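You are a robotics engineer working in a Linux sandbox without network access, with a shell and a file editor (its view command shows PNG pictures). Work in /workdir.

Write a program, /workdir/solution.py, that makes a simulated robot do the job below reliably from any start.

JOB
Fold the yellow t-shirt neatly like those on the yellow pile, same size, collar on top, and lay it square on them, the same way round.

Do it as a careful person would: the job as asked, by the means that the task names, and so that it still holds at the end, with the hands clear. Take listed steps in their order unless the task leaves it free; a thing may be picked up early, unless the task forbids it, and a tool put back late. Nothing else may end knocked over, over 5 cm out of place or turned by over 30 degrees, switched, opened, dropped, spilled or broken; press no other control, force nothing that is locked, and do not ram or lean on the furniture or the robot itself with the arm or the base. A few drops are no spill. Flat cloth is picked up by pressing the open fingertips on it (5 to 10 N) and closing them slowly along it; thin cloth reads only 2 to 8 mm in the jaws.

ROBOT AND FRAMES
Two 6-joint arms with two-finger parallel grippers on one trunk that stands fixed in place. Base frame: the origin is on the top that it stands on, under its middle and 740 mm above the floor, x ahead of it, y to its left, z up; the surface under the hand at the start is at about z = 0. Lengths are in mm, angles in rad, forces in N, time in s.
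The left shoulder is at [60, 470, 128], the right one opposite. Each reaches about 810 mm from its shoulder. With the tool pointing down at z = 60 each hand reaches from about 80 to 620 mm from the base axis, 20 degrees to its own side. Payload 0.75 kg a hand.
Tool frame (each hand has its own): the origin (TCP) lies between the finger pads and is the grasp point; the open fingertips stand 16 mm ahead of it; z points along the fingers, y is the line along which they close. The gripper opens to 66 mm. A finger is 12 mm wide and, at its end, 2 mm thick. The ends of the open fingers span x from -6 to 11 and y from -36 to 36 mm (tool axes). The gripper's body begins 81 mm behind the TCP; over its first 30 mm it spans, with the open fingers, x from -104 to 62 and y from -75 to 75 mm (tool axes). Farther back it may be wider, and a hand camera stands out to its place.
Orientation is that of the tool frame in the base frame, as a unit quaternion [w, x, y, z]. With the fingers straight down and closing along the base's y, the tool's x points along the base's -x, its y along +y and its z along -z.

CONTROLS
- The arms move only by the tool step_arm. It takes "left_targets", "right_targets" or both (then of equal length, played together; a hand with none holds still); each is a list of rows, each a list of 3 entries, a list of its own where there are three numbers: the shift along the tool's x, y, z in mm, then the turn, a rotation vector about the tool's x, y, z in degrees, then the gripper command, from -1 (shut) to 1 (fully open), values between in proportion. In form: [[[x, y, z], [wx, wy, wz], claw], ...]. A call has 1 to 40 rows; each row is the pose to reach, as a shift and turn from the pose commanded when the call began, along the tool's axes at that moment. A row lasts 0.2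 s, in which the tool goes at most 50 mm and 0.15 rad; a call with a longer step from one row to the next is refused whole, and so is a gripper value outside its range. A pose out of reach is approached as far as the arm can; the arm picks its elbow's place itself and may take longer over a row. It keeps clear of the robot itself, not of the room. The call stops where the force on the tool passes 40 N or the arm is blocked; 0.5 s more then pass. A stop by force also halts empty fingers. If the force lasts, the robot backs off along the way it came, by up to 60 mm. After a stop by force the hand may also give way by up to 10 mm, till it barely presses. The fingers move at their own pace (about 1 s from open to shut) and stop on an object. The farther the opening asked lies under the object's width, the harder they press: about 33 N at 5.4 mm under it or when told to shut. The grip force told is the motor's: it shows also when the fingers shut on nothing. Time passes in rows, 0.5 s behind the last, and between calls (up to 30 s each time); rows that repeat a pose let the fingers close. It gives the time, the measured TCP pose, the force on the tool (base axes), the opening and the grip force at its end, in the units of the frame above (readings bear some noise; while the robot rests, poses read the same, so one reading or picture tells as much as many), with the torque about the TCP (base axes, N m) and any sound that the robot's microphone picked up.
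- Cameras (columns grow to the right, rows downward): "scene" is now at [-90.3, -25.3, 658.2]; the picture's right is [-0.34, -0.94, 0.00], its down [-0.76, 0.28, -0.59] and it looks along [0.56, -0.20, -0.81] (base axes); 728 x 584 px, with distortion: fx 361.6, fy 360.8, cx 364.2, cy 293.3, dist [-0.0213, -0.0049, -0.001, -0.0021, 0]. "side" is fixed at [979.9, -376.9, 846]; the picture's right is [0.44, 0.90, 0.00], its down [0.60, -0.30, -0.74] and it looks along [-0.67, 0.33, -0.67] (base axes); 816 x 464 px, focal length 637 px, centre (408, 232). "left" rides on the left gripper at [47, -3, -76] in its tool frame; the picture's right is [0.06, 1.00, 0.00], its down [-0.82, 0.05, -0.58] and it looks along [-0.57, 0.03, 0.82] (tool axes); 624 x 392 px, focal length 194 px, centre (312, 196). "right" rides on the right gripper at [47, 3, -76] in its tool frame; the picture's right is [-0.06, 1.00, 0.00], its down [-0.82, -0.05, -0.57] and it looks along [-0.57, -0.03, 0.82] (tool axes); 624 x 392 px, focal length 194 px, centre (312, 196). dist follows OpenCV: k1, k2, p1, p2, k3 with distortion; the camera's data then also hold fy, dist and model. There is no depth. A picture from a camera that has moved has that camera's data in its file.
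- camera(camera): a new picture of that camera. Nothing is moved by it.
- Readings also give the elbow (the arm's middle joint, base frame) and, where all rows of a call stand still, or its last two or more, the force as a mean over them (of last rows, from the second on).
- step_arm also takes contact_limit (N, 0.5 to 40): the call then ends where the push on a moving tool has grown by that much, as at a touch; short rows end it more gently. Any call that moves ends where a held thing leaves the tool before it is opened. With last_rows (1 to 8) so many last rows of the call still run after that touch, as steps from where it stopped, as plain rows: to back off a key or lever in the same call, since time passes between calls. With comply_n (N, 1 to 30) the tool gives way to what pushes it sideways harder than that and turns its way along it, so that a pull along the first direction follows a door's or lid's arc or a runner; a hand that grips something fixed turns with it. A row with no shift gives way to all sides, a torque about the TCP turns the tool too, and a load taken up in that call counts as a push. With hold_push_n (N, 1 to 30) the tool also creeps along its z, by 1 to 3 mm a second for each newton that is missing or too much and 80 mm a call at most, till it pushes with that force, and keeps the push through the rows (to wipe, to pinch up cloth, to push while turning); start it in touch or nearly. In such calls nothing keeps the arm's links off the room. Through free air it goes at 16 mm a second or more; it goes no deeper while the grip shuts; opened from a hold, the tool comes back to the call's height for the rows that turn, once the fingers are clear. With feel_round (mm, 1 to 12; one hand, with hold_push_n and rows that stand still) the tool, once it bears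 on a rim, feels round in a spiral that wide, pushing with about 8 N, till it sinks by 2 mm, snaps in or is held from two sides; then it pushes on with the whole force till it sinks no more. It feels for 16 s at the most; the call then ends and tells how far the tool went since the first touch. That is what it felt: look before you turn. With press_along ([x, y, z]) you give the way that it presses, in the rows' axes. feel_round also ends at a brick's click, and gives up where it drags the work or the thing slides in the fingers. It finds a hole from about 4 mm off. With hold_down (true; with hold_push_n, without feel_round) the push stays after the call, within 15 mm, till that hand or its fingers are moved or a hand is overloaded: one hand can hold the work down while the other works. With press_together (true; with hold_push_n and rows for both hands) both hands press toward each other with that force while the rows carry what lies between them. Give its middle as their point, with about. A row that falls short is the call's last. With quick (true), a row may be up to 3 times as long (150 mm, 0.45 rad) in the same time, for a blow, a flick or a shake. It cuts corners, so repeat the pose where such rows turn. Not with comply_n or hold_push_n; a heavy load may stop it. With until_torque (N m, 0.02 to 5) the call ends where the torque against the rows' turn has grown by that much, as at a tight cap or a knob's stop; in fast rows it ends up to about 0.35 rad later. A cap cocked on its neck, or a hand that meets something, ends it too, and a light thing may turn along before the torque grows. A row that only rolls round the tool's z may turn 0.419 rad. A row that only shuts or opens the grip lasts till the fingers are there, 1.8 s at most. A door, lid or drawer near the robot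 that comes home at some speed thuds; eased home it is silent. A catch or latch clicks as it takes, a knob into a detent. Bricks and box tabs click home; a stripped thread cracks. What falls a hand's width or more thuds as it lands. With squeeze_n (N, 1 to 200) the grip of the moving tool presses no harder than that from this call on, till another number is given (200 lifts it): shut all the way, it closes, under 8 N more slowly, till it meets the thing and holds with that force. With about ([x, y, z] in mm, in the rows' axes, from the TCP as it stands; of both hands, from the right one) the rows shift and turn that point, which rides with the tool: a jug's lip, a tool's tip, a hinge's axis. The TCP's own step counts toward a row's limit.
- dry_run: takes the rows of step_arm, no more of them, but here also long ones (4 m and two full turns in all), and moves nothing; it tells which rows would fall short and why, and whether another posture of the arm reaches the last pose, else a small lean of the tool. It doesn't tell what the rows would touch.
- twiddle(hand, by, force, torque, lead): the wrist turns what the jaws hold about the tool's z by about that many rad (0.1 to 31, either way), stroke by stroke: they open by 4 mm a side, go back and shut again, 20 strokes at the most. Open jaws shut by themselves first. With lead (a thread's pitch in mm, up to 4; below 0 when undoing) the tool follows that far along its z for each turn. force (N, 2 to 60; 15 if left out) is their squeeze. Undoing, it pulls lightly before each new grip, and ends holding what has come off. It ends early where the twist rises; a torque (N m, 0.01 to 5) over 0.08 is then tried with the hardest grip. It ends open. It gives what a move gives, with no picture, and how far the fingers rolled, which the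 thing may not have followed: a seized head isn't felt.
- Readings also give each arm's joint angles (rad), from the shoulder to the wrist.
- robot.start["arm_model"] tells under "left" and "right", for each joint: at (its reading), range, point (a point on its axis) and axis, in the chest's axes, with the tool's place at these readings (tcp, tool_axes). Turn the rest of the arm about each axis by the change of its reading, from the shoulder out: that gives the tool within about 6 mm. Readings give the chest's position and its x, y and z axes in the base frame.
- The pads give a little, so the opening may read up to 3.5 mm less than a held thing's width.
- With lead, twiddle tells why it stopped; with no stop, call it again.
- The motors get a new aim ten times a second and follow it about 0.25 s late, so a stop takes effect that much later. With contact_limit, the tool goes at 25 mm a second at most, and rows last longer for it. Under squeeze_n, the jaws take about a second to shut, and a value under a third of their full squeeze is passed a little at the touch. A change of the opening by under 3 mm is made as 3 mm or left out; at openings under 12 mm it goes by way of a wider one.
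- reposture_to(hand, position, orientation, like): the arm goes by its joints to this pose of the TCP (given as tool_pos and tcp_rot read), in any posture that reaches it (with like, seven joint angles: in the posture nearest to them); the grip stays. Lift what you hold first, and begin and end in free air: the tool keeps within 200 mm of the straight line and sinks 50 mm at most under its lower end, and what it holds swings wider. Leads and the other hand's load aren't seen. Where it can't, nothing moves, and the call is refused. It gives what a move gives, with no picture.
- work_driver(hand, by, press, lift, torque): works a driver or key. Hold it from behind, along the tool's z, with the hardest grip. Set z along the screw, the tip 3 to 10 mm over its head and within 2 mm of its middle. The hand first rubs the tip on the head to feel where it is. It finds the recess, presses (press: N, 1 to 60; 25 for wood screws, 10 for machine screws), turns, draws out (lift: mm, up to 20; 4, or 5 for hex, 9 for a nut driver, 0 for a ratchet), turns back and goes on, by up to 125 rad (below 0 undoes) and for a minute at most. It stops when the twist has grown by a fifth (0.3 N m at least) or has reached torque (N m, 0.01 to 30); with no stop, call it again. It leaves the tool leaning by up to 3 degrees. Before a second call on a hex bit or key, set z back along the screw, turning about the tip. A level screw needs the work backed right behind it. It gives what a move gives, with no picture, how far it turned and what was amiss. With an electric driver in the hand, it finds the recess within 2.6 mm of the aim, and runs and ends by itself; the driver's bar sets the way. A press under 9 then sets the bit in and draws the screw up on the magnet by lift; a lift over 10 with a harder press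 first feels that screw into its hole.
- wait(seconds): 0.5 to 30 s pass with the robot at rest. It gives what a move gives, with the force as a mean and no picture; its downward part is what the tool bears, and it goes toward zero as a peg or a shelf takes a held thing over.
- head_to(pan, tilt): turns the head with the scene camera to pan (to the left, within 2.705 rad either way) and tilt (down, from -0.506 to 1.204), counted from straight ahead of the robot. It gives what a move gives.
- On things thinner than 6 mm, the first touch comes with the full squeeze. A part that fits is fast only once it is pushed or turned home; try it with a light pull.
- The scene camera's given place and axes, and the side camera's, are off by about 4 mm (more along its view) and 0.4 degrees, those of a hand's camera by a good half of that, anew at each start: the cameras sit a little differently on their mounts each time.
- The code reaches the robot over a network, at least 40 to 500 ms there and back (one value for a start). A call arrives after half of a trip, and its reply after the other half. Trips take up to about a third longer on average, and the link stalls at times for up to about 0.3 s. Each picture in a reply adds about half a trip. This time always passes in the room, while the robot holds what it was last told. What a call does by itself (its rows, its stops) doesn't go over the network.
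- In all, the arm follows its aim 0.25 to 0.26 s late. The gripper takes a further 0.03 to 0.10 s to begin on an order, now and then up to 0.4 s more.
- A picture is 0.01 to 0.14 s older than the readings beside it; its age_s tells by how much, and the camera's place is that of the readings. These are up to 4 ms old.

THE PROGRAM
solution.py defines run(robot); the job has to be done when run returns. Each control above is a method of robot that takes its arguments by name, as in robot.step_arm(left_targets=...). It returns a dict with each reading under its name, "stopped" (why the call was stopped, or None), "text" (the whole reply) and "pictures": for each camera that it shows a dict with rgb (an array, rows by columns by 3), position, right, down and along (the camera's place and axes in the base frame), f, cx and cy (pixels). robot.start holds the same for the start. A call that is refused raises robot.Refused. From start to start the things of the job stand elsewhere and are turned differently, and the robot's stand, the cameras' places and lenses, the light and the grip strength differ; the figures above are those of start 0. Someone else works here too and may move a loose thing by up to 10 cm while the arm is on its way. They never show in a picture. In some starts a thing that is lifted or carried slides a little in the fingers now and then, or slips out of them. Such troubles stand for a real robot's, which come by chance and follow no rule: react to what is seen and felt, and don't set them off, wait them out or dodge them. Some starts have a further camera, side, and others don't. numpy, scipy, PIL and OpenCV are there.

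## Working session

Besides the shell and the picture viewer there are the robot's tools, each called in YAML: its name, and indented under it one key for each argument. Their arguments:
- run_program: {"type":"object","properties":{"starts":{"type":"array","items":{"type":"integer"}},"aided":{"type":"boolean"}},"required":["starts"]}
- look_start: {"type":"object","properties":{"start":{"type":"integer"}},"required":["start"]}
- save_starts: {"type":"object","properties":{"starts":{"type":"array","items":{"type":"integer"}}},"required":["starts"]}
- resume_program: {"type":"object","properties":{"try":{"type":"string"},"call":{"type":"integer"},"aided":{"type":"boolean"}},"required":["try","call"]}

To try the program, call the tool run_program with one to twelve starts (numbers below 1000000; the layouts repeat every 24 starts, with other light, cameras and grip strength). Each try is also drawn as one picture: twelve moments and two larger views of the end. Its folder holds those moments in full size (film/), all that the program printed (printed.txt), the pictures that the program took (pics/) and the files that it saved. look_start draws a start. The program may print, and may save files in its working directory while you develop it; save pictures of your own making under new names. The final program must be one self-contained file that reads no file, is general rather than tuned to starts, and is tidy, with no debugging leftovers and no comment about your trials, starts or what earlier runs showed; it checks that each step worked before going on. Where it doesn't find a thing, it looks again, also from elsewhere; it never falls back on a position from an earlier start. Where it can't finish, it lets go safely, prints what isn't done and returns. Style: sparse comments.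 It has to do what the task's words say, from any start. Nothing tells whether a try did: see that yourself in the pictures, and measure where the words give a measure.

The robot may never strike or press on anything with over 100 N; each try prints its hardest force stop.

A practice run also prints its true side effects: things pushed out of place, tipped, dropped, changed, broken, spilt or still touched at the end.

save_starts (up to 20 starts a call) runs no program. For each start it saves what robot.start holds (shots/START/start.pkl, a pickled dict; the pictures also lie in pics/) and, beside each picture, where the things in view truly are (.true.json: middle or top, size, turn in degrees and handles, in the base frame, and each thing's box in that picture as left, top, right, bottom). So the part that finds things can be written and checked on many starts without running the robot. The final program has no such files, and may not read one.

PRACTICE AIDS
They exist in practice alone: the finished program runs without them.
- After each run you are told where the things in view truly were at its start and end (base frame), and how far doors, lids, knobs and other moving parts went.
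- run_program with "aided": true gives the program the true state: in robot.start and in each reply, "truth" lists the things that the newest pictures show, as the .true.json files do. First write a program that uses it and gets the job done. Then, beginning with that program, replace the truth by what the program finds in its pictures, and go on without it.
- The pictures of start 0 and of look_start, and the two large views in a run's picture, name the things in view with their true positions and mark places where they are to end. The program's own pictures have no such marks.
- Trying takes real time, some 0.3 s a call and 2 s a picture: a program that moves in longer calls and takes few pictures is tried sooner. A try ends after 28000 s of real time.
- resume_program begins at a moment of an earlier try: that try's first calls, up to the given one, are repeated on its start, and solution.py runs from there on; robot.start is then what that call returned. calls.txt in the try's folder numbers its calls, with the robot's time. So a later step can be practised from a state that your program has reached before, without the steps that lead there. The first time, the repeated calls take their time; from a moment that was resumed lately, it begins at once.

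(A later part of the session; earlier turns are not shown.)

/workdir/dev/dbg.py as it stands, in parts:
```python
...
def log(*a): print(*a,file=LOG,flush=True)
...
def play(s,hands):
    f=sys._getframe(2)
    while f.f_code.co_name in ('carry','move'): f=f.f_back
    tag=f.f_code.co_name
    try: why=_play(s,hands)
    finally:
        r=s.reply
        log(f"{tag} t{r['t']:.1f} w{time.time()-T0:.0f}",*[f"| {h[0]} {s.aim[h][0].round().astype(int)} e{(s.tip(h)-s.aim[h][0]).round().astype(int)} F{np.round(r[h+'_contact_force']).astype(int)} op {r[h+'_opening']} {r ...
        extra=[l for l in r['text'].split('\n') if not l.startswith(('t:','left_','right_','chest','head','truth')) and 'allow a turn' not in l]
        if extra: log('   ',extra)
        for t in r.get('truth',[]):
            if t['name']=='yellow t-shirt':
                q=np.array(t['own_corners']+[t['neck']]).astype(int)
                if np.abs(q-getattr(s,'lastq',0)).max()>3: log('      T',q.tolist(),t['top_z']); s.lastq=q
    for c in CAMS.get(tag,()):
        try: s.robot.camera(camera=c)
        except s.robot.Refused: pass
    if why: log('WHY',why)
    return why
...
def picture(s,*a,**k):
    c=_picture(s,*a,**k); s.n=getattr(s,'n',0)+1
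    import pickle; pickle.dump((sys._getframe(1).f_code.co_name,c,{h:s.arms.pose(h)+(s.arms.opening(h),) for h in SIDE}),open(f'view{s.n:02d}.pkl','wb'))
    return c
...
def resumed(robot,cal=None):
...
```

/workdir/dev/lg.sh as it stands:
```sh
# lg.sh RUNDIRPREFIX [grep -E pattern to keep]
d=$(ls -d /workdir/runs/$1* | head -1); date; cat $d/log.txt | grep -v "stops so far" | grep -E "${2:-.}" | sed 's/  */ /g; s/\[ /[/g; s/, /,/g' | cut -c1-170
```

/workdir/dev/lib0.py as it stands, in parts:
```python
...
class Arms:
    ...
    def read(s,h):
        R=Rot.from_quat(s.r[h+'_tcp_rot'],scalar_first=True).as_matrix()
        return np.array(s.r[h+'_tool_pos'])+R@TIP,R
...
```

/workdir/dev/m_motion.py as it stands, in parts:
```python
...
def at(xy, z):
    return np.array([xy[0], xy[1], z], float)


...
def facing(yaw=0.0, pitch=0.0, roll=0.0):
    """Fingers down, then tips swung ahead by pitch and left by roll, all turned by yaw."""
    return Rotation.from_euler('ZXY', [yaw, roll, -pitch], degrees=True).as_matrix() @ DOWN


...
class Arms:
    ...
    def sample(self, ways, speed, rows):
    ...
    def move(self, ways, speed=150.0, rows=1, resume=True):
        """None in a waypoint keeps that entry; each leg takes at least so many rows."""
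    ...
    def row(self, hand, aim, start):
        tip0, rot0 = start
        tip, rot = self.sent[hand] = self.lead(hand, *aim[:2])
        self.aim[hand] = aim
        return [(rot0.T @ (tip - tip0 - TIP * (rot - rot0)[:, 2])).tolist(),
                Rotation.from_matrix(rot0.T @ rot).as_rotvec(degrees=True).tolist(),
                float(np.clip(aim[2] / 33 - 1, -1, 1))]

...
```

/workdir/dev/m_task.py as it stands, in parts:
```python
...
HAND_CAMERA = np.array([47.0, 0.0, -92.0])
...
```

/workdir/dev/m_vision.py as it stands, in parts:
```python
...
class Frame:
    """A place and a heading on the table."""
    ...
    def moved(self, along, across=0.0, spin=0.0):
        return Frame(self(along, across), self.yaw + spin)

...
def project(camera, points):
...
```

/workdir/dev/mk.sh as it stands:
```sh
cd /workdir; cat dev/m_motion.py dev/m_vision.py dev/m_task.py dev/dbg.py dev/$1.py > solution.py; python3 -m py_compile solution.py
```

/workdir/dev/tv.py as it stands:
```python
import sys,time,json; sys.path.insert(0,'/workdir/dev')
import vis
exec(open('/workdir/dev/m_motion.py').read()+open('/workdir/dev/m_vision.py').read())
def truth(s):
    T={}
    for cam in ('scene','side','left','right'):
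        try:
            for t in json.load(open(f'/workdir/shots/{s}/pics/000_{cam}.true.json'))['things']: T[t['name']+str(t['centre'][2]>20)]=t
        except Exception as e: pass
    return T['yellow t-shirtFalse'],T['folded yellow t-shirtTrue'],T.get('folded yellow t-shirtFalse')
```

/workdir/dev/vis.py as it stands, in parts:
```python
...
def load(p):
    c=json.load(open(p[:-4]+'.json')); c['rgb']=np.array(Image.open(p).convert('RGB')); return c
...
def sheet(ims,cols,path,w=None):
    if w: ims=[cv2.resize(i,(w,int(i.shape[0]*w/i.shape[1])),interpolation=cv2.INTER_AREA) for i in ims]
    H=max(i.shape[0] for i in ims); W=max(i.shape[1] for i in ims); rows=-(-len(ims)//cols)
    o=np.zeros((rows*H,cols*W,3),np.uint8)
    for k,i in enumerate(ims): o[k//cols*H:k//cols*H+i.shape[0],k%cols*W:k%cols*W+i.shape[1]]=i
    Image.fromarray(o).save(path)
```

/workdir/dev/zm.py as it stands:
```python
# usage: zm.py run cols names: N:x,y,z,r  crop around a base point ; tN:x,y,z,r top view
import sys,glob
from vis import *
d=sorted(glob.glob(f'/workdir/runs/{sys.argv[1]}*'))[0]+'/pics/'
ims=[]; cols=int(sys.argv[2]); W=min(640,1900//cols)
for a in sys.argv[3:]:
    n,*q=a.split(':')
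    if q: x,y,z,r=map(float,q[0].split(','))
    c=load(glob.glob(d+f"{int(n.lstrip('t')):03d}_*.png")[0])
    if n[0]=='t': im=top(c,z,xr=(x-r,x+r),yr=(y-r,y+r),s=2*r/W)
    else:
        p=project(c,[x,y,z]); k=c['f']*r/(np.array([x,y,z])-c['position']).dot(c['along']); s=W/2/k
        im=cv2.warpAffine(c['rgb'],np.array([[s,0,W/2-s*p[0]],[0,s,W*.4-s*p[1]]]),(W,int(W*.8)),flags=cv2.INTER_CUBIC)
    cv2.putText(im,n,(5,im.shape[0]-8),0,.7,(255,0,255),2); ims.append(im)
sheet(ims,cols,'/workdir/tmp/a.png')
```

resume_program:
  try: "034_start9"
  call: 73
  aided: true

```text
start 9: the program ran to its end; ended at 201 s after 46 calls; force stops 0; side effects: none; picture: runs/035_start9/film.png
truly, at the start (base frame, mm): yellow t-shirt middle [371.0, 128.0, 2.0], its own corners (two of the hem, then the upper outer ends) [[178.0, 337.0, 2.0], [111.0, 11.0, 2.0], [433.0, -142.0, 3.0], [534.0, 352.0, 3.0]], the middle of its top edge [570.0, 87.0, 2.0], 100% lying open; folded yellow t-shirt middle [344.0, 579.0, 31.0], turned -88.0 degrees; wooden chest middle [274.0, -255.0, 39.0], turned -90.0 degrees; folded yellow t-shirt middle [355.0, 572.0, 10.0], turned -91.0 degrees; wooden foot middle [189.0, -310.0, 17.0], turned -90.0 degrees; wooden pelvis middle [275.0, -360.0, 27.0], turned -90.0 degrees; wooden foot middle [189.0, -370.0, 17.0], turned -90.0 degrees
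truly, at the end (base frame, mm): yellow t-shirt middle [333.0, 568.0, 56.0], its own corners (two of the hem, then the upper outer ends) [[405.0, 603.0, 43.0], [411.0, 529.0, 44.0], [382.0, 597.0, 61.0], [345.0, 558.0, 43.0]], the middle of its top edge [447.0, 553.0, 43.0], 29% lying open; wooden chest middle [274.0, -255.0, 39.0], turned -90.0 degrees; wooden pelvis middle [275.0, -360.0, 27.0], turned -90.0 degrees; wooden foot middle [189.0, -310.0, 17.0], turned -90.0 degrees; wooden foot middle [189.0, -370.0, 17.0], turned -90.0 degrees; figure plinth middle [245.0, -490.0, 15.0], turned -90.0 degrees; folded yellow t-shirt middle [344.0, 579.0, 31.0], turned -88.0 degrees; leaflet middle [538.0, -530.0, 133.0], turned -90.0 degrees; folded yellow t-shirt middle [355.0, 572.0, 10.0], turned -91.0 degrees; wooden thigh middle [304.0, -615.0, 51.0], turned -90.0 degrees; wooden head middle [244.0, -615.0, 32.0], turned -90.0 degrees; wooden upper arm middle [177.0, -620.0, 13.0], turned -90.0 degrees
```

```bash
cd /workdir/dev && bash lg.sh 035_start9; ls ../runs/035_start9/pics | grep png | tr '\n' ' '
```

```text
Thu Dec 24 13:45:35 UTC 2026
pile <[341.9 576.9] 2.2> (<[327.3 561.2] -0.3>,array([206.4,197.8])) 456.0
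bundle <[311.7 -19. ] 17.9> [211.6 191.8] [-28. 0.3] ([(-90,-91,96),(0,-97,97),(80,-97,93)],'u',[(-70,-108,106),(0,-106,101),(70,-105,107)])
print_from_above t142.3 w690 | l [328 576 193] e[-6 1 -2] F[12 6 4] op 66.0 0 
 T [[372,27,1],[385,-19,3],[328,29,10],[321,-37,1],[418,11,2]] 33.0
above [-33.7 2.5] 0.2781262297856424
park t145.2 w694 | l [290 300 290] e[-4 3 2] F[-8 5 -9] op 36.2 0 
pile <[341.9 576.8] 2.1> (<[327. 561.] 0.1>,array([206.4,197.9])) 456.0
bundle <[311.7 -18.8] 17.3> [211.8 191.8] [-28.2 -0.3] ([(-90,-92,96),(0,-97,97),(80,-97,93)],'u',[(-70,-108,106),(0,-107,100),(70,-105,105)])
scoop t149.2 w701 | l [318 88 43] e[-6 3 -1] F[2 0 4] op 65.7 0 
hover t153.5 w705 | r [331 -82 35] e[-6 -4 5] F[2 1 5] op 62.3 0 
press t155.4 w716 | r [331 -82 2] e[-3 0 10] F[1 -1 14] op 62.1 0 
glide t156.7 w727 | l [318 88 26] e[-5 3 4] F[-2 8 16] op 64.4 0 
table 1.0151873287066557
glide t157.7 w744 | l [317 81 26] e[-3 6 4] F[-7 20 17] op 64.7 0 
glide t158.8 w763 | l [316 73 28] e[0 5 2] F[-7 11 6] op 65.4 0 
glide t160.0 w782 | l [315 65 28] e[1 5 2] F[-7 16 11] op 65.3 0 
glide t161.1 w792 | l [314 57 28] e[0 5 2] F[-5 14 10] op 65.3 0 
glide t162.2 w802 | l [313 49 28] e[-1 4 3] F[-7 11 6] op 65.4 0 
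glide t164.9 w826 | l [305 -13 30] e[-2 4 1] F[-7 10 6] op 65.6 0 
 T [[371,24,2],[387,-17,3],[329,20,24],[321,-36,1],[419,12,2]] 43.0
scoop t166.8 w844 | l [307 8 14] e[-7 -4 6] F[4 -14 10] op 8.5 12 
 T [[364,28,2],[387,-17,3],[328,18,32],[321,-36,1],[412,14,2]] 55.0
park t172.0 w887 | r [290 -300 290] e[-5 -6 3] F[-8 -5 -11] op 36.3 0 
clamp [-3.6 26.3]
lay t175.6 w967 | l [323 -66 213] e[-5 1 -6] F[16 -18 4] op 8.2 12 
 T [[349,-15,177],[390,-28,149],[349,-46,211],[325,-52,148],[397,2,158]] 261.0
lay t181.2 w1024 | l [332 453 213] e[-4 1 -2] F[14 -2 1] op 8.2 12 
 T [[385,479,194],[408,447,153],[362,446,215],[341,477,157],[423,471,165]] 274.0
lay t186.7 w1073 | l [352 596 58] e[-3 2 0] F[-11 -10 2] op 8.1 11 
 T [[412,599,43],[414,524,45],[383,592,66],[350,555,43],[452,546,43]] 97.0
lay t188.6 w1093 | l [352 596 75] e[-4 2 -6] F[13 11 -6] op 44.1 0 
lay t190.9 w1113 | l [295 623 75] e[-1 1 -2] F[12 9 -7] op 44.1 0 
 T [[405,603,43],[411,529,44],[380,597,61],[345,558,43],[447,553,43]] 94.0
lay t193.7 w1131 | l [362 695 75] e[-3 2 -1] F[-14 -12 2] op 44.1 0 
print_from_above t197.0 w1137 | l [328 576 223] e[-4 4 1] F[12 5 5] op 66.0 0 
above [-17.8 -9.3] -8.748107002547513
RESULT [15.8 -11.9] -9.026233232333155
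park t199.9 w1141 | l [290 300 290] e[-1 6 0] F[-8 6 -9] op 35.9 0 
FINAL [-19. -13.1] -5.5 [213.8 236.3] [-20.8 -1.7] ([(-90,-123,108),(0,-135,109),(80,-119,70)],'u',[(-70,-132,87),(0,-128,96),(70,-103,74)])
095_scene.png 097_left.png 099_side.png 100_scene.png 104_scene.png 117_side.png 119_side.png 120_scene.png 121_scene.png 123_side.png 124_scene.png 126_side.png 127_scene.png 129_side.png 130_scene.png 132_side.png 133_scene.png 135_side.png 136_scene.png 138_left.png 140_side.png 141_scene.png 142_side.png 
```

View /workdir/runs/035_start9/film.png

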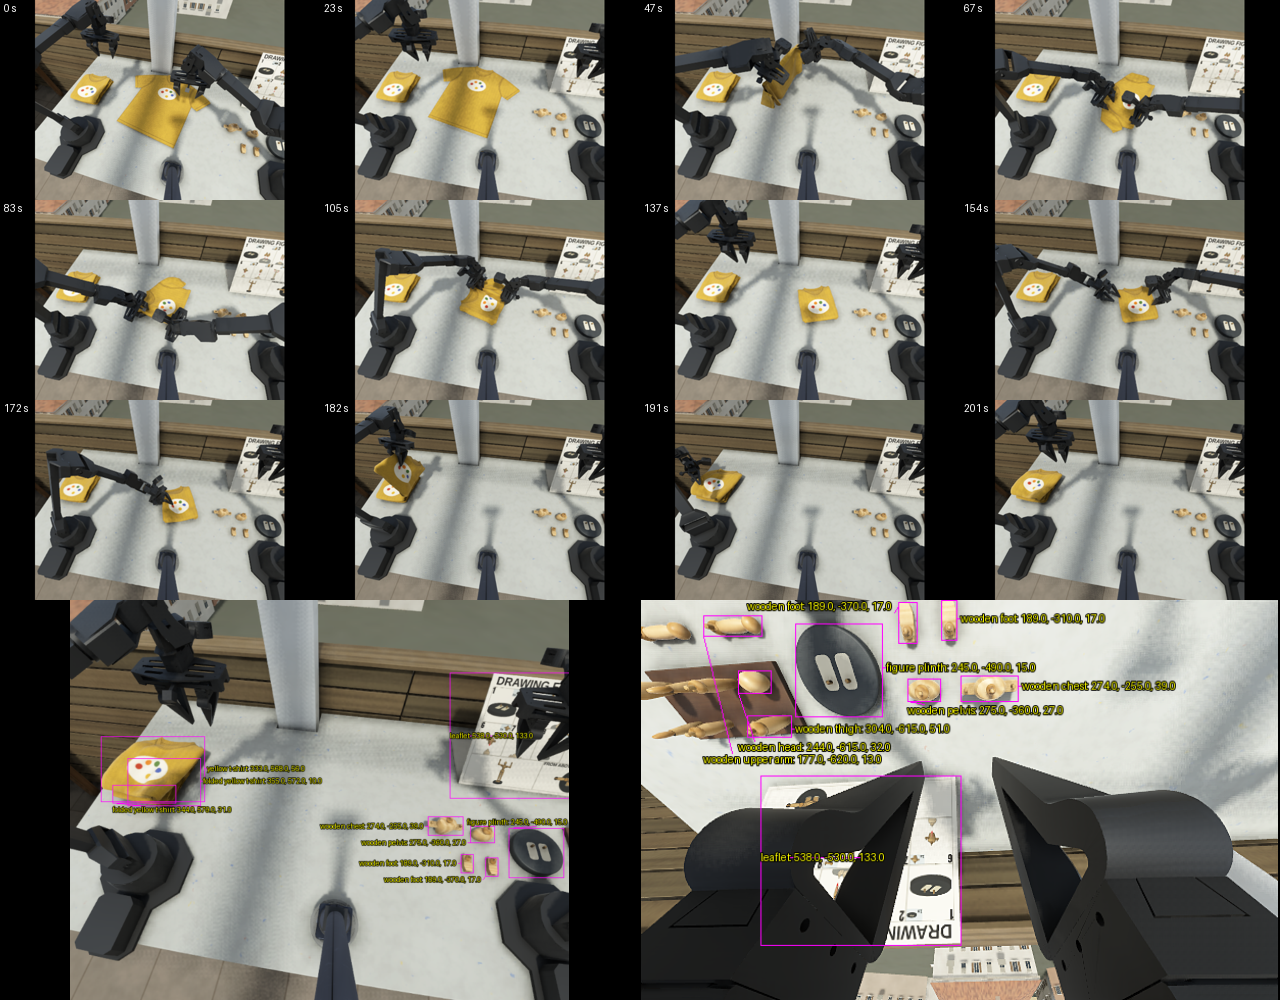

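```bash
cd /workdir/dev && P=344,579,70,170; python3 zm.py 035_start9 4 117:311,-19,20,170 119:323,-66,160,200 123:332,453,160,200 124:332,453,160,200 126:$P 132:$P 142:$P t97:344,579,39,170 127:$P 133:$P 141:$P t138:344,579,72,170
```

```text
(no output)
```

View /workdir/tmp/a.png

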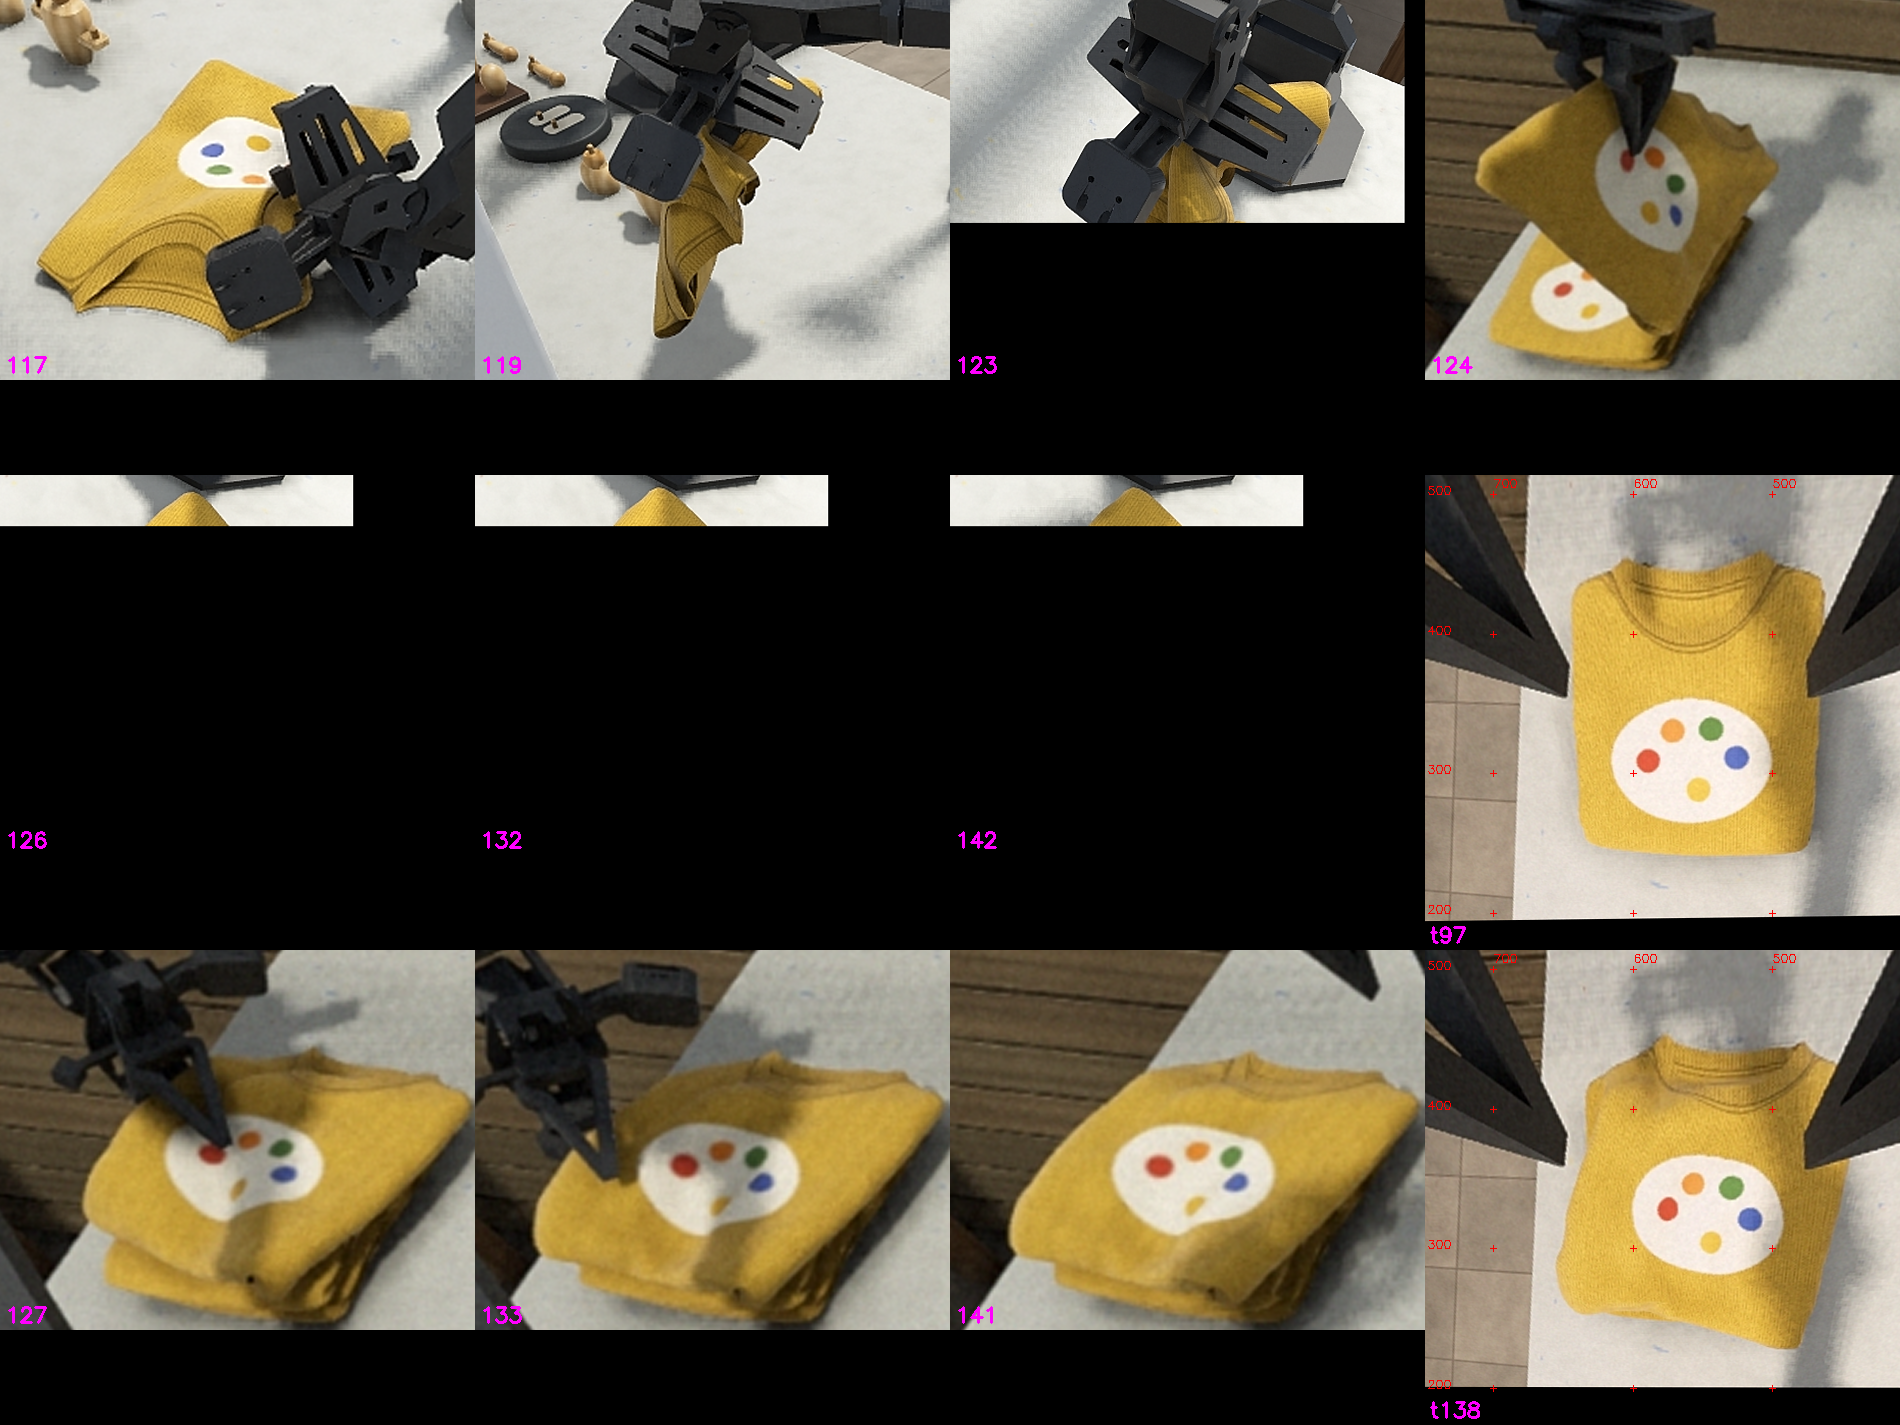

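```bash
cd /workdir/dev && tail -30 ../runs/035_start9/calls.txt | tr '\n' ';'; cat >> dbg.py <<'E'
def survey(J,F,z,name,low=True):
    import pickle
    A=J.arms; V=[]
    for du,dv in ((0,0),(0,-45),(45,0),(0,45)):
        rot=facing(F.yaw,5); tip=at(F(du+25,dv),z+200)-rot@HAND_CAMERA
        A.move({'left':([(tip+[0,0,50],rot,66)] if not V else [])+[(tip,rot,66)]}); V.append(A.picture('left'))
    pickle.dump((F.origin,F.yaw,z,V),open(f'sv_{name}.pkl','wb'))
E
cat > g2.py <<'E'
def run(robot):
    J=resumed(robot,([-1.4,0.6,-0.5,3.6,-0.4,-4.8],[0.5,0,0,-2.5,0.1,0.7],[-0.6,-5.8]))
    J.pile=F=Frame((344,579),2); survey(J,F,75,'end'); A=J.arms
    A.move({'left':[(at(F(0,-150),200),facing(2,-10),66),(at(F(0,-150),100),facing(2,20,55),66)]}); A.picture('left')
    A.move({'left':[(at(F(0,-150),200),facing(2,-10),66),(at(F(0,150),200),facing(2,-10),66),(at(F(20,150),100),facing(2,-20,-55),66)]}); A.picture('left')
    A.move({'left':[(at(F(150,100),200),facing(2,-10),66),(at(F(160,0),70),facing(2,-10),66)]}); A.picture('left')
E
bash mk.sh g2
```

```text
90 162.2 s step_arm;91 164.9 s step_arm;92 166.8 s step_arm;93 172.0 s step_arm;94 172.2 s camera;95 175.6 s step_arm;96 175.8 s camera;97 176.1 s camera;98 176.3 s camera;99 181.2 s step_arm;100 181.4 s camera;101 181.7 s camera;102 186.7 s step_arm;103 186.9 s camera;104 187.2 s camera;105 188.6 s step_arm;106 188.8 s camera;107 189.1 s camera;108 190.9 s step_arm;109 191.1 s camera;110 191.3 s camera;111 193.7 s step_arm;112 193.9 s camera;113 194.2 s camera;114 197.0 s step_arm;115 197.2 s camera;116 199.9 s step_arm;117 200.1 s camera;118 200.4 s camera;119 200.7 s camera;
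```

```bash
cd /workdir/dev && python3 - <<'E'
s=open('dbg.py').read()
s=s.replace("""q=np.array(t['own_corners']+[t['neck']]).astype(int)""","""q=np.array(t['own_corners']+[t['neck'],[*t['centre'][:2],t['top_z']]]).astype(int)""").replace(">3: log('      T',q.tolist(),t['top_z'])",">2: log('      T',q.tolist(),t['centre'][2])")
s+='''
def assume(J,hand,prev,last):
    A=J.arms; A.aim[hand]=prev
    for aim in A.sample({hand:[last]},100,1)[0][hand]: A.row(hand,aim,A.sent[hand])
'''
open('dbg.py','w').write(s)
E
python3 -c "
import json;print([t for t in json.load(open('/workdir/shots/2/pics/000_scene.true.json'))['things'] if t['name']=='yellow t-shirt'])"
cat > g2.py <<'E'
def run(robot):
    J=resumed(robot,([-1.4,0.6,-0.5,3.6,-0.4,-4.8],[0.5,0,0,-2.5,0.1,0.7],[-0.6,-5.8])); A=J.arms
    J.pile=F=Frame((344,579),2); end=Frame((341.9,576.8),2.1).moved(10,-8,-10).moved(-3.6,26.3); drop=122
    def P(u,v,h,tilt,gap,skew=25): return at(end(u,v),42+h),facing(end.yaw,-skew,-tilt),gap
    assume(J,'left',P(0,-.11*drop,.28*drop,0,0),P(0,0,16,65,0))
    for p in (P(0,0,33,65,44),P(-60,19,33,65,44,35),P(-4,99,33,65,44,35)): A.move({'left':[p]},70)
    survey(J,F,75,'end')
    A.move({'left':[(at(F(0,-150),200),facing(2,-10),66),(at(F(20,-130),90),facing(2,20,45),66)]}); A.picture('left')
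    A.move({'left':[(at(F(0,-150),200),facing(2,-10),66),(at(F(0,150),200),facing(2,-10),66),(at(F(20,130),80),facing(2,10,-55),66)]}); A.picture('left')
    A.move({'left':[(at(F(150,100),200),facing(2,-10),66),(at(F(160,0),60),facing(2,-10),66)]}); A.picture('left')
E
bash mk.sh g2
```

```text
[{'name': 'yellow t-shirt', 'centre': [458.0, -56.0, 2.0], 'corners': [[250.0, 139.0, 2.0], [207.0, -191.0, 2.0], [540.0, -321.0, 3.0], [605.0, 178.0, 3.0]], 'top_z': 31.0, 'own_corners': [[250.0, 139.0, 2.0], [207.0, -191.0, 2.0], [540.0, -321.0, 3.0], [605.0, 178.0, 3.0]], 'lies_open': 1.0, 'neck': [657.0, -81.0, 4.0], 'box': [189, 261, 376, 420]}]
```

resume_program:
  try: "035_start9"
  call: 102
  aided: true

```text
start 9: the program ran to its end; ended at 214 s after 17 calls; force stops 0; side effects: none; picture: runs/036_start9/film.png
truly, at the start (base frame, mm): yellow t-shirt middle [371.0, 128.0, 2.0], its own corners (two of the hem, then the upper outer ends) [[178.0, 337.0, 2.0], [111.0, 11.0, 2.0], [433.0, -142.0, 3.0], [534.0, 352.0, 3.0]], the middle of its top edge [570.0, 87.0, 2.0], 100% lying open; folded yellow t-shirt middle [344.0, 579.0, 31.0], turned -88.0 degrees; wooden chest middle [274.0, -255.0, 39.0], turned -90.0 degrees; folded yellow t-shirt middle [355.0, 572.0, 10.0], turned -91.0 degrees; wooden foot middle [189.0, -310.0, 17.0], turned -90.0 degrees; wooden pelvis middle [275.0, -360.0, 27.0], turned -90.0 degrees; wooden foot middle [189.0, -370.0, 17.0], turned -90.0 degrees
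truly, at the end (base frame, mm): yellow t-shirt middle [335.0, 569.0, 55.0], its own corners (two of the hem, then the upper outer ends) [[409.0, 601.0, 43.0], [412.0, 527.0, 44.0], [383.0, 596.0, 60.0], [346.0, 557.0, 43.0]], the middle of its top edge [449.0, 550.0, 43.0], 29% lying open; folded yellow t-shirt middle [344.0, 579.0, 31.0], turned -88.0 degrees; folded yellow t-shirt middle [355.0, 572.0, 10.0], turned -91.0 degrees; wooden chest middle [274.0, -255.0, 39.0], turned -90.0 degrees; wooden pelvis middle [275.0, -360.0, 27.0], turned -90.0 degrees; wooden foot middle [189.0, -310.0, 17.0], turned -90.0 degrees; wooden foot middle [189.0, -370.0, 17.0], turned -90.0 degrees; figure plinth middle [245.0, -490.0, 15.0], turned -90.0 degrees; leaflet middle [538.0, -530.0, 133.0], turned -90.0 degrees; wooden thigh middle [304.0, -615.0, 51.0], turned -90.0 degrees; wooden head middle [244.0, -615.0, 32.0], turned -90.0 degrees; wooden upper arm middle [177.0, -620.0, 13.0], turned -90.0 degrees
```

```bash
cd /workdir/dev && bash lg.sh 036_start9; python3 -c "
import tv
print([tv.truth(n)[0]['top_z'] for n in range(12)])"; ls ../runs/036_start9/pics | grep png | tr '\n' ' '
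cat > sv.py <<'E'
# sv.py RUN name [RUN name ...] : plane-sweep height maps
import sys,glob,pickle
exec(open('/workdir/dev/m_motion.py').read()+open('/workdir/dev/m_vision.py').read())
import vis
ims=[]
for run,name in zip(sys.argv[1::2],sys.argv[2::2]):
    o,yaw,z0,V=pickle.load(open(glob.glob(f'/workdir/runs/{run}*/sv_{name}.pkl')[0],'rb')); F=Frame(o,yaw)
    a=np.arange(150,-150,-1.); U,W=np.meshgrid(a,a,indexing='ij'); XY=F.origin+np.dstack([U,W])@F.axes
    base=42 if z0>50 else 0; Z=np.arange(-4,base+66,1.); C=[]; 
    def view(c,z): return cv2.remap(c['rgb'].astype(np.float32),project(c,np.dstack([XY,np.full(U.shape,z)])).astype(np.float32),None,cv2.INTER_CUBIC)
    for z in Z:
        I=[view(c,z) for c in V]; M=[cv2.erode((i[...,0]>70).astype(np.uint8),np.ones((9,9))).astype(np.float32) for i in I]
        G=[np.log(np.maximum(i.mean(2),0)+10) for i in I]; G=[np.tanh((cv2.GaussianBlur(g,(0,0),.8)-cv2.GaussianBlur(g,(0,0),3))*30) for g in G]
        n=d=0
        for i in range(len(V)):
            for j in range(i):
                m=M[i]*M[j]; n=n+G[i]*G[j]*m; d=d+(G[i]**2+G[j]**2)/2*m
        C.append(cv2.GaussianBlur(n,(0,0),4)/(cv2.GaussianBlur(d,(0,0),4)+1e-3))
    C=np.array(C); H=Z[C.argmax(0)]-base; H=ndimage.median_filter(H,7)
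    rgb=cv2.remap(V[0]['rgb'],project(V[0],np.dstack([XY,np.full(U.shape,base+22)])).astype(np.float32),None,cv2.INTER_CUBIC)
    col=cv2.applyColorMap(np.clip(H/55*255,0,255).astype(np.uint8),cv2.COLORMAP_TURBO)[...,::-1]
    for im,txt in ((rgb,0),(col,1)):
        im=cv2.resize(im,None,fx=1.6,fy=1.6); k=lambda u,v:(int((150-v)*1.6),int((150-u)*1.6))
        cv2.rectangle(im,k(114.5,94.5),k(-114.5,-94.5),(255,0,255),1)
        if txt:
            for u in range(-90,91,30):
                for v in range(-75,76,30): p=k(u,v); cv2.putText(im,str(int(H[150-u,150-v])),(p[0]-10,p[1]+5),0,.5,(0,0,0),1)
        else: cv2.putText(im,run+' '+name,(5,20),0,.6,(255,0,255),2)
        ims.append(im)
vis.sheet(ims,min(4,len(ims)),'/workdir/tmp/b.png')
E
python3 sv.py 036 end; P=344,579,60,170; python3 zm.py 036 3 $(ls ../runs/036_start9/pics | grep png | tail -3 | cut -c1-3 | sed "s/$/:$P/")
```

```text
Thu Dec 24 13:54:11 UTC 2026
run t187.8 w325 | l [352 596 75] e[-4 2 -1] F[13 11 -4] op 44.1 0 
 T [[413,600,43],[414,524,44],[384,592,67],[350,555,43],[452,546,43],[341,566,101]] 57.0
run t189.5 w336 | l [295 623 75] e[-1 0 -3] F[13 9 -6] op 44.1 0 
 T [[409,602,43],[412,528,45],[381,597,62],[346,557,43],[449,551,43],[333,567,95]] 57.0
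run t191.6 w347 | l [362 694 75] e[-2 1 -2] F[-13 -12 0] op 44.1 0 
 T [[409,601,43],[412,527,44],[383,596,60],[346,557,43],[449,550,43],[335,569,86]] 55.0
survey t194.3 w350 | l [424 582 187] e[-5 1 0] F[9 4 5] op 66.0 0 
survey t195.7 w353 | l [425 537 187] e[-6 3 -4] F[14 4 4] op 66.0 0 
survey t197.2 w356 | l [469 583 187] e[-3 2 0] F[-13 -5 -6] op 66.0 0 
survey t198.8 w358 | l [422 627 187] e[-6 1 -4] F[13 6 5] op 66.0 0 
run t202.9 w363 | l [369 450 90] e[-4 3 2] F[1 0 6] op 66.0 0 
run t209.3 w371 | l [359 710 80] e[-4 1 -1] F[1 0 3] op 66.0 0 
run t213.3 w376 | l [504 585 60] e[-6 3 4] F[1 1 5] op 66.0 0 
[8.0, 8.0, 31.0, 8.0, 8.0, 10.0, 24.0, 10.0, 16.0, 8.0, 9.0, 9.0]
134_left.png 136_left.png 138_left.png 140_left.png 143_left.png 145_left.png 147_left.png 
```

View /workdir/tmp/b.png

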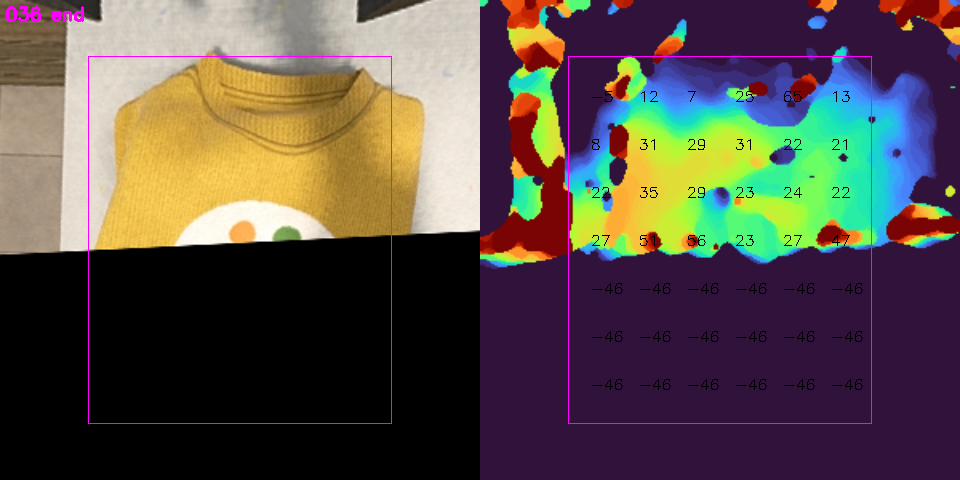

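View /workdir/tmp/a.png

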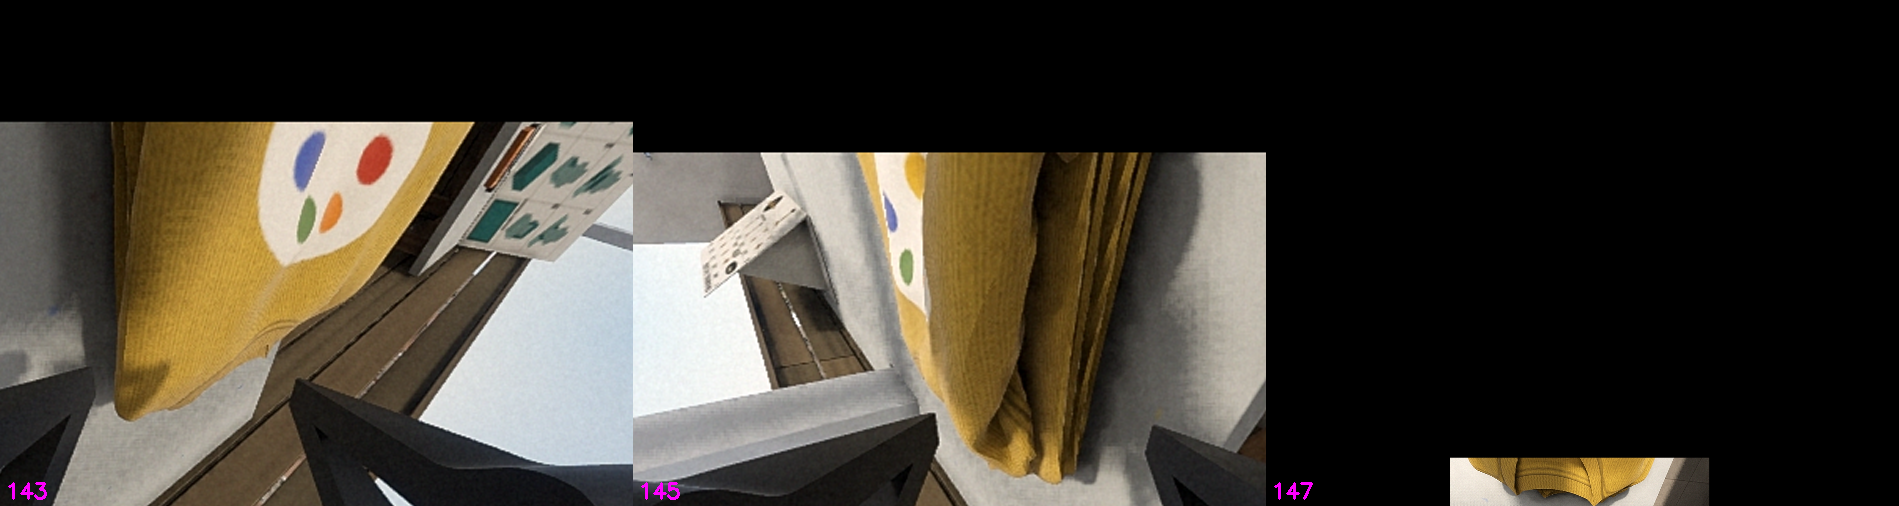

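```bash
cd /workdir/dev && python3 - <<'E'
s=open('dbg.py').read()
s=s.replace("rot=facing(F.yaw,5); tip=at(F(du+25,dv),z+200)-rot@HAND_CAMERA","rot=facing(F.yaw,-25); tip=at(F(du-15,dv),z+200)-rot@HAND_CAMERA").replace("((0,0),(0,-45),(45,0),(0,45))","((0,0),(-10,-45),(40,0),(-10,45))")
open('dbg.py','w').write(s)
E
cat > g2.py <<'E'
def run(robot):
    J=resumed(robot,([-1.4,0.6,-0.5,3.6,-0.4,-4.8],[0.5,0,0,-2.5,0.1,0.7],[-0.6,-5.8])); A=J.arms
    J.pile=F=Frame((344,579),2); end=Frame((341.9,576.8),2.1).moved(10,-8,-10).moved(-3.6,26.3); drop=122
    def P(u,v,h,tilt,gap,skew=25): return at(end(u,v),42+h),facing(end.yaw,-skew,-tilt),gap
    assume(J,'left',P(0,-.11*drop,.28*drop,0,0),P(0,0,16,65,0)); CAMS.update(run=['scene'])
    for p in (P(0,0,33,70,44),P(-64,19,33,70,44,35),P(50,15,33,70,44,35),P(120,80,33,70,44,35)): A.move({'left':[p]},70)
    survey(J,F,75,'end')
E
bash mk.sh g2
```

```text
(no output)
```

resume_program:
  try: "035_start9"
  call: 102
  aided: true

```text
start 9: the program ran to its end; ended at 203 s after 16 calls; force stops 0; side effects: none; picture: runs/037_start9/film.png
truly, at the start (base frame, mm): yellow t-shirt middle [371.0, 128.0, 2.0], its own corners (two of the hem, then the upper outer ends) [[178.0, 337.0, 2.0], [111.0, 11.0, 2.0], [433.0, -142.0, 3.0], [534.0, 352.0, 3.0]], the middle of its top edge [570.0, 87.0, 2.0], 100% lying open; folded yellow t-shirt middle [344.0, 579.0, 31.0], turned -88.0 degrees; wooden chest middle [274.0, -255.0, 39.0], turned -90.0 degrees; folded yellow t-shirt middle [355.0, 572.0, 10.0], turned -91.0 degrees; wooden foot middle [189.0, -310.0, 17.0], turned -90.0 degrees; wooden pelvis middle [275.0, -360.0, 27.0], turned -90.0 degrees; wooden foot middle [189.0, -370.0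, 17.0], turned -90.0 degrees
truly, at the end (base frame, mm): yellow t-shirt middle [344.0, 567.0, 55.0], its own corners (two of the hem, then the upper outer ends) [[422.0, 592.0, 43.0], [414.0, 524.0, 44.0], [391.0, 589.0, 62.0], [348.0, 557.0, 43.0]], the middle of its top edge [458.0, 538.0, 43.0], 30% lying open; folded yellow t-shirt middle [344.0, 579.0, 31.0], turned -88.0 degrees; folded yellow t-shirt middle [355.0, 572.0, 10.0], turned -91.0 degrees; wooden chest middle [274.0, -255.0, 39.0], turned -90.0 degrees; wooden pelvis middle [275.0, -360.0, 27.0], turned -90.0 degrees; wooden foot middle [189.0, -310.0, 17.0], turned -90.0 degrees; wooden foot middle [189.0, -370.0, 17.0], turned -90.0 degrees; figure plinth middle [245.0, -490.0, 15.0], turned -90.0 degrees; leaflet middle [538.0, -530.0, 133.0], turned -90.0 degrees; wooden thigh middle [304.0, -615.0, 51.0], turned -90.0 degrees; wooden head middle [244.0, -615.0, 32.0], turned -90.0 degrees; wooden upper arm middle [177.0, -620.0, 13.0], turned -90.0 degrees
```

```bash
cd /workdir/dev && bash lg.sh 037_start9 "^(run| +T)"; python3 sv.py 037 end; P=344,579,70,170; python3 zm.py 037 4 $(ls ../runs/037_start9/pics | grep scene.png | cut -c1-3 | sed "s/$/:$P/"); python3 -c "
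import cv2,numpy as np
a=cv2.imread('/workdir/tmp/a.png');b=cv2.imread('/workdir/tmp/b.png');w=max(a.shape[1],b.shape[1]);cv2.imwrite('/workdir/tmp/a.png',np.vstack([np.pad(i,((0,0),(0,w-i.shape[1]),(0,0))) for i in (a,b)]))"
```

```text
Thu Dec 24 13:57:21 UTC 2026
run t187.8 w43 | l [352 596 75] e[-5 1 -2] F[13 11 -5] op 44.1 0 
 T [[413,599,43],[414,524,44],[384,591,67],[350,555,43],[452,545,43],[341,566,101]] 57.0
run t189.8 w55 | l [291 623 75] e[-1 0 -3] F[12 9 -6] op 44.1 0 
 T [[411,600,43],[412,527,44],[381,595,64],[347,557,43],[451,549,43],[335,567,90]] 56.0
run t192.6 w74 | l [404 604 75] e[-3 1 0] F[-16 -9 0] op 44.1 0 
 T [[421,593,43],[414,524,44],[392,589,62],[347,557,43],[458,538,43],[344,567,88]] 55.0
run t195.0 w90 | l [482 658 75] e[-4 0 -2] F[-16 -12 1] op 44.1 0 
 T [[422,592,43],[414,524,44],[391,589,62],[348,557,43],[458,538,43],[344,567,84]] 55.0
```

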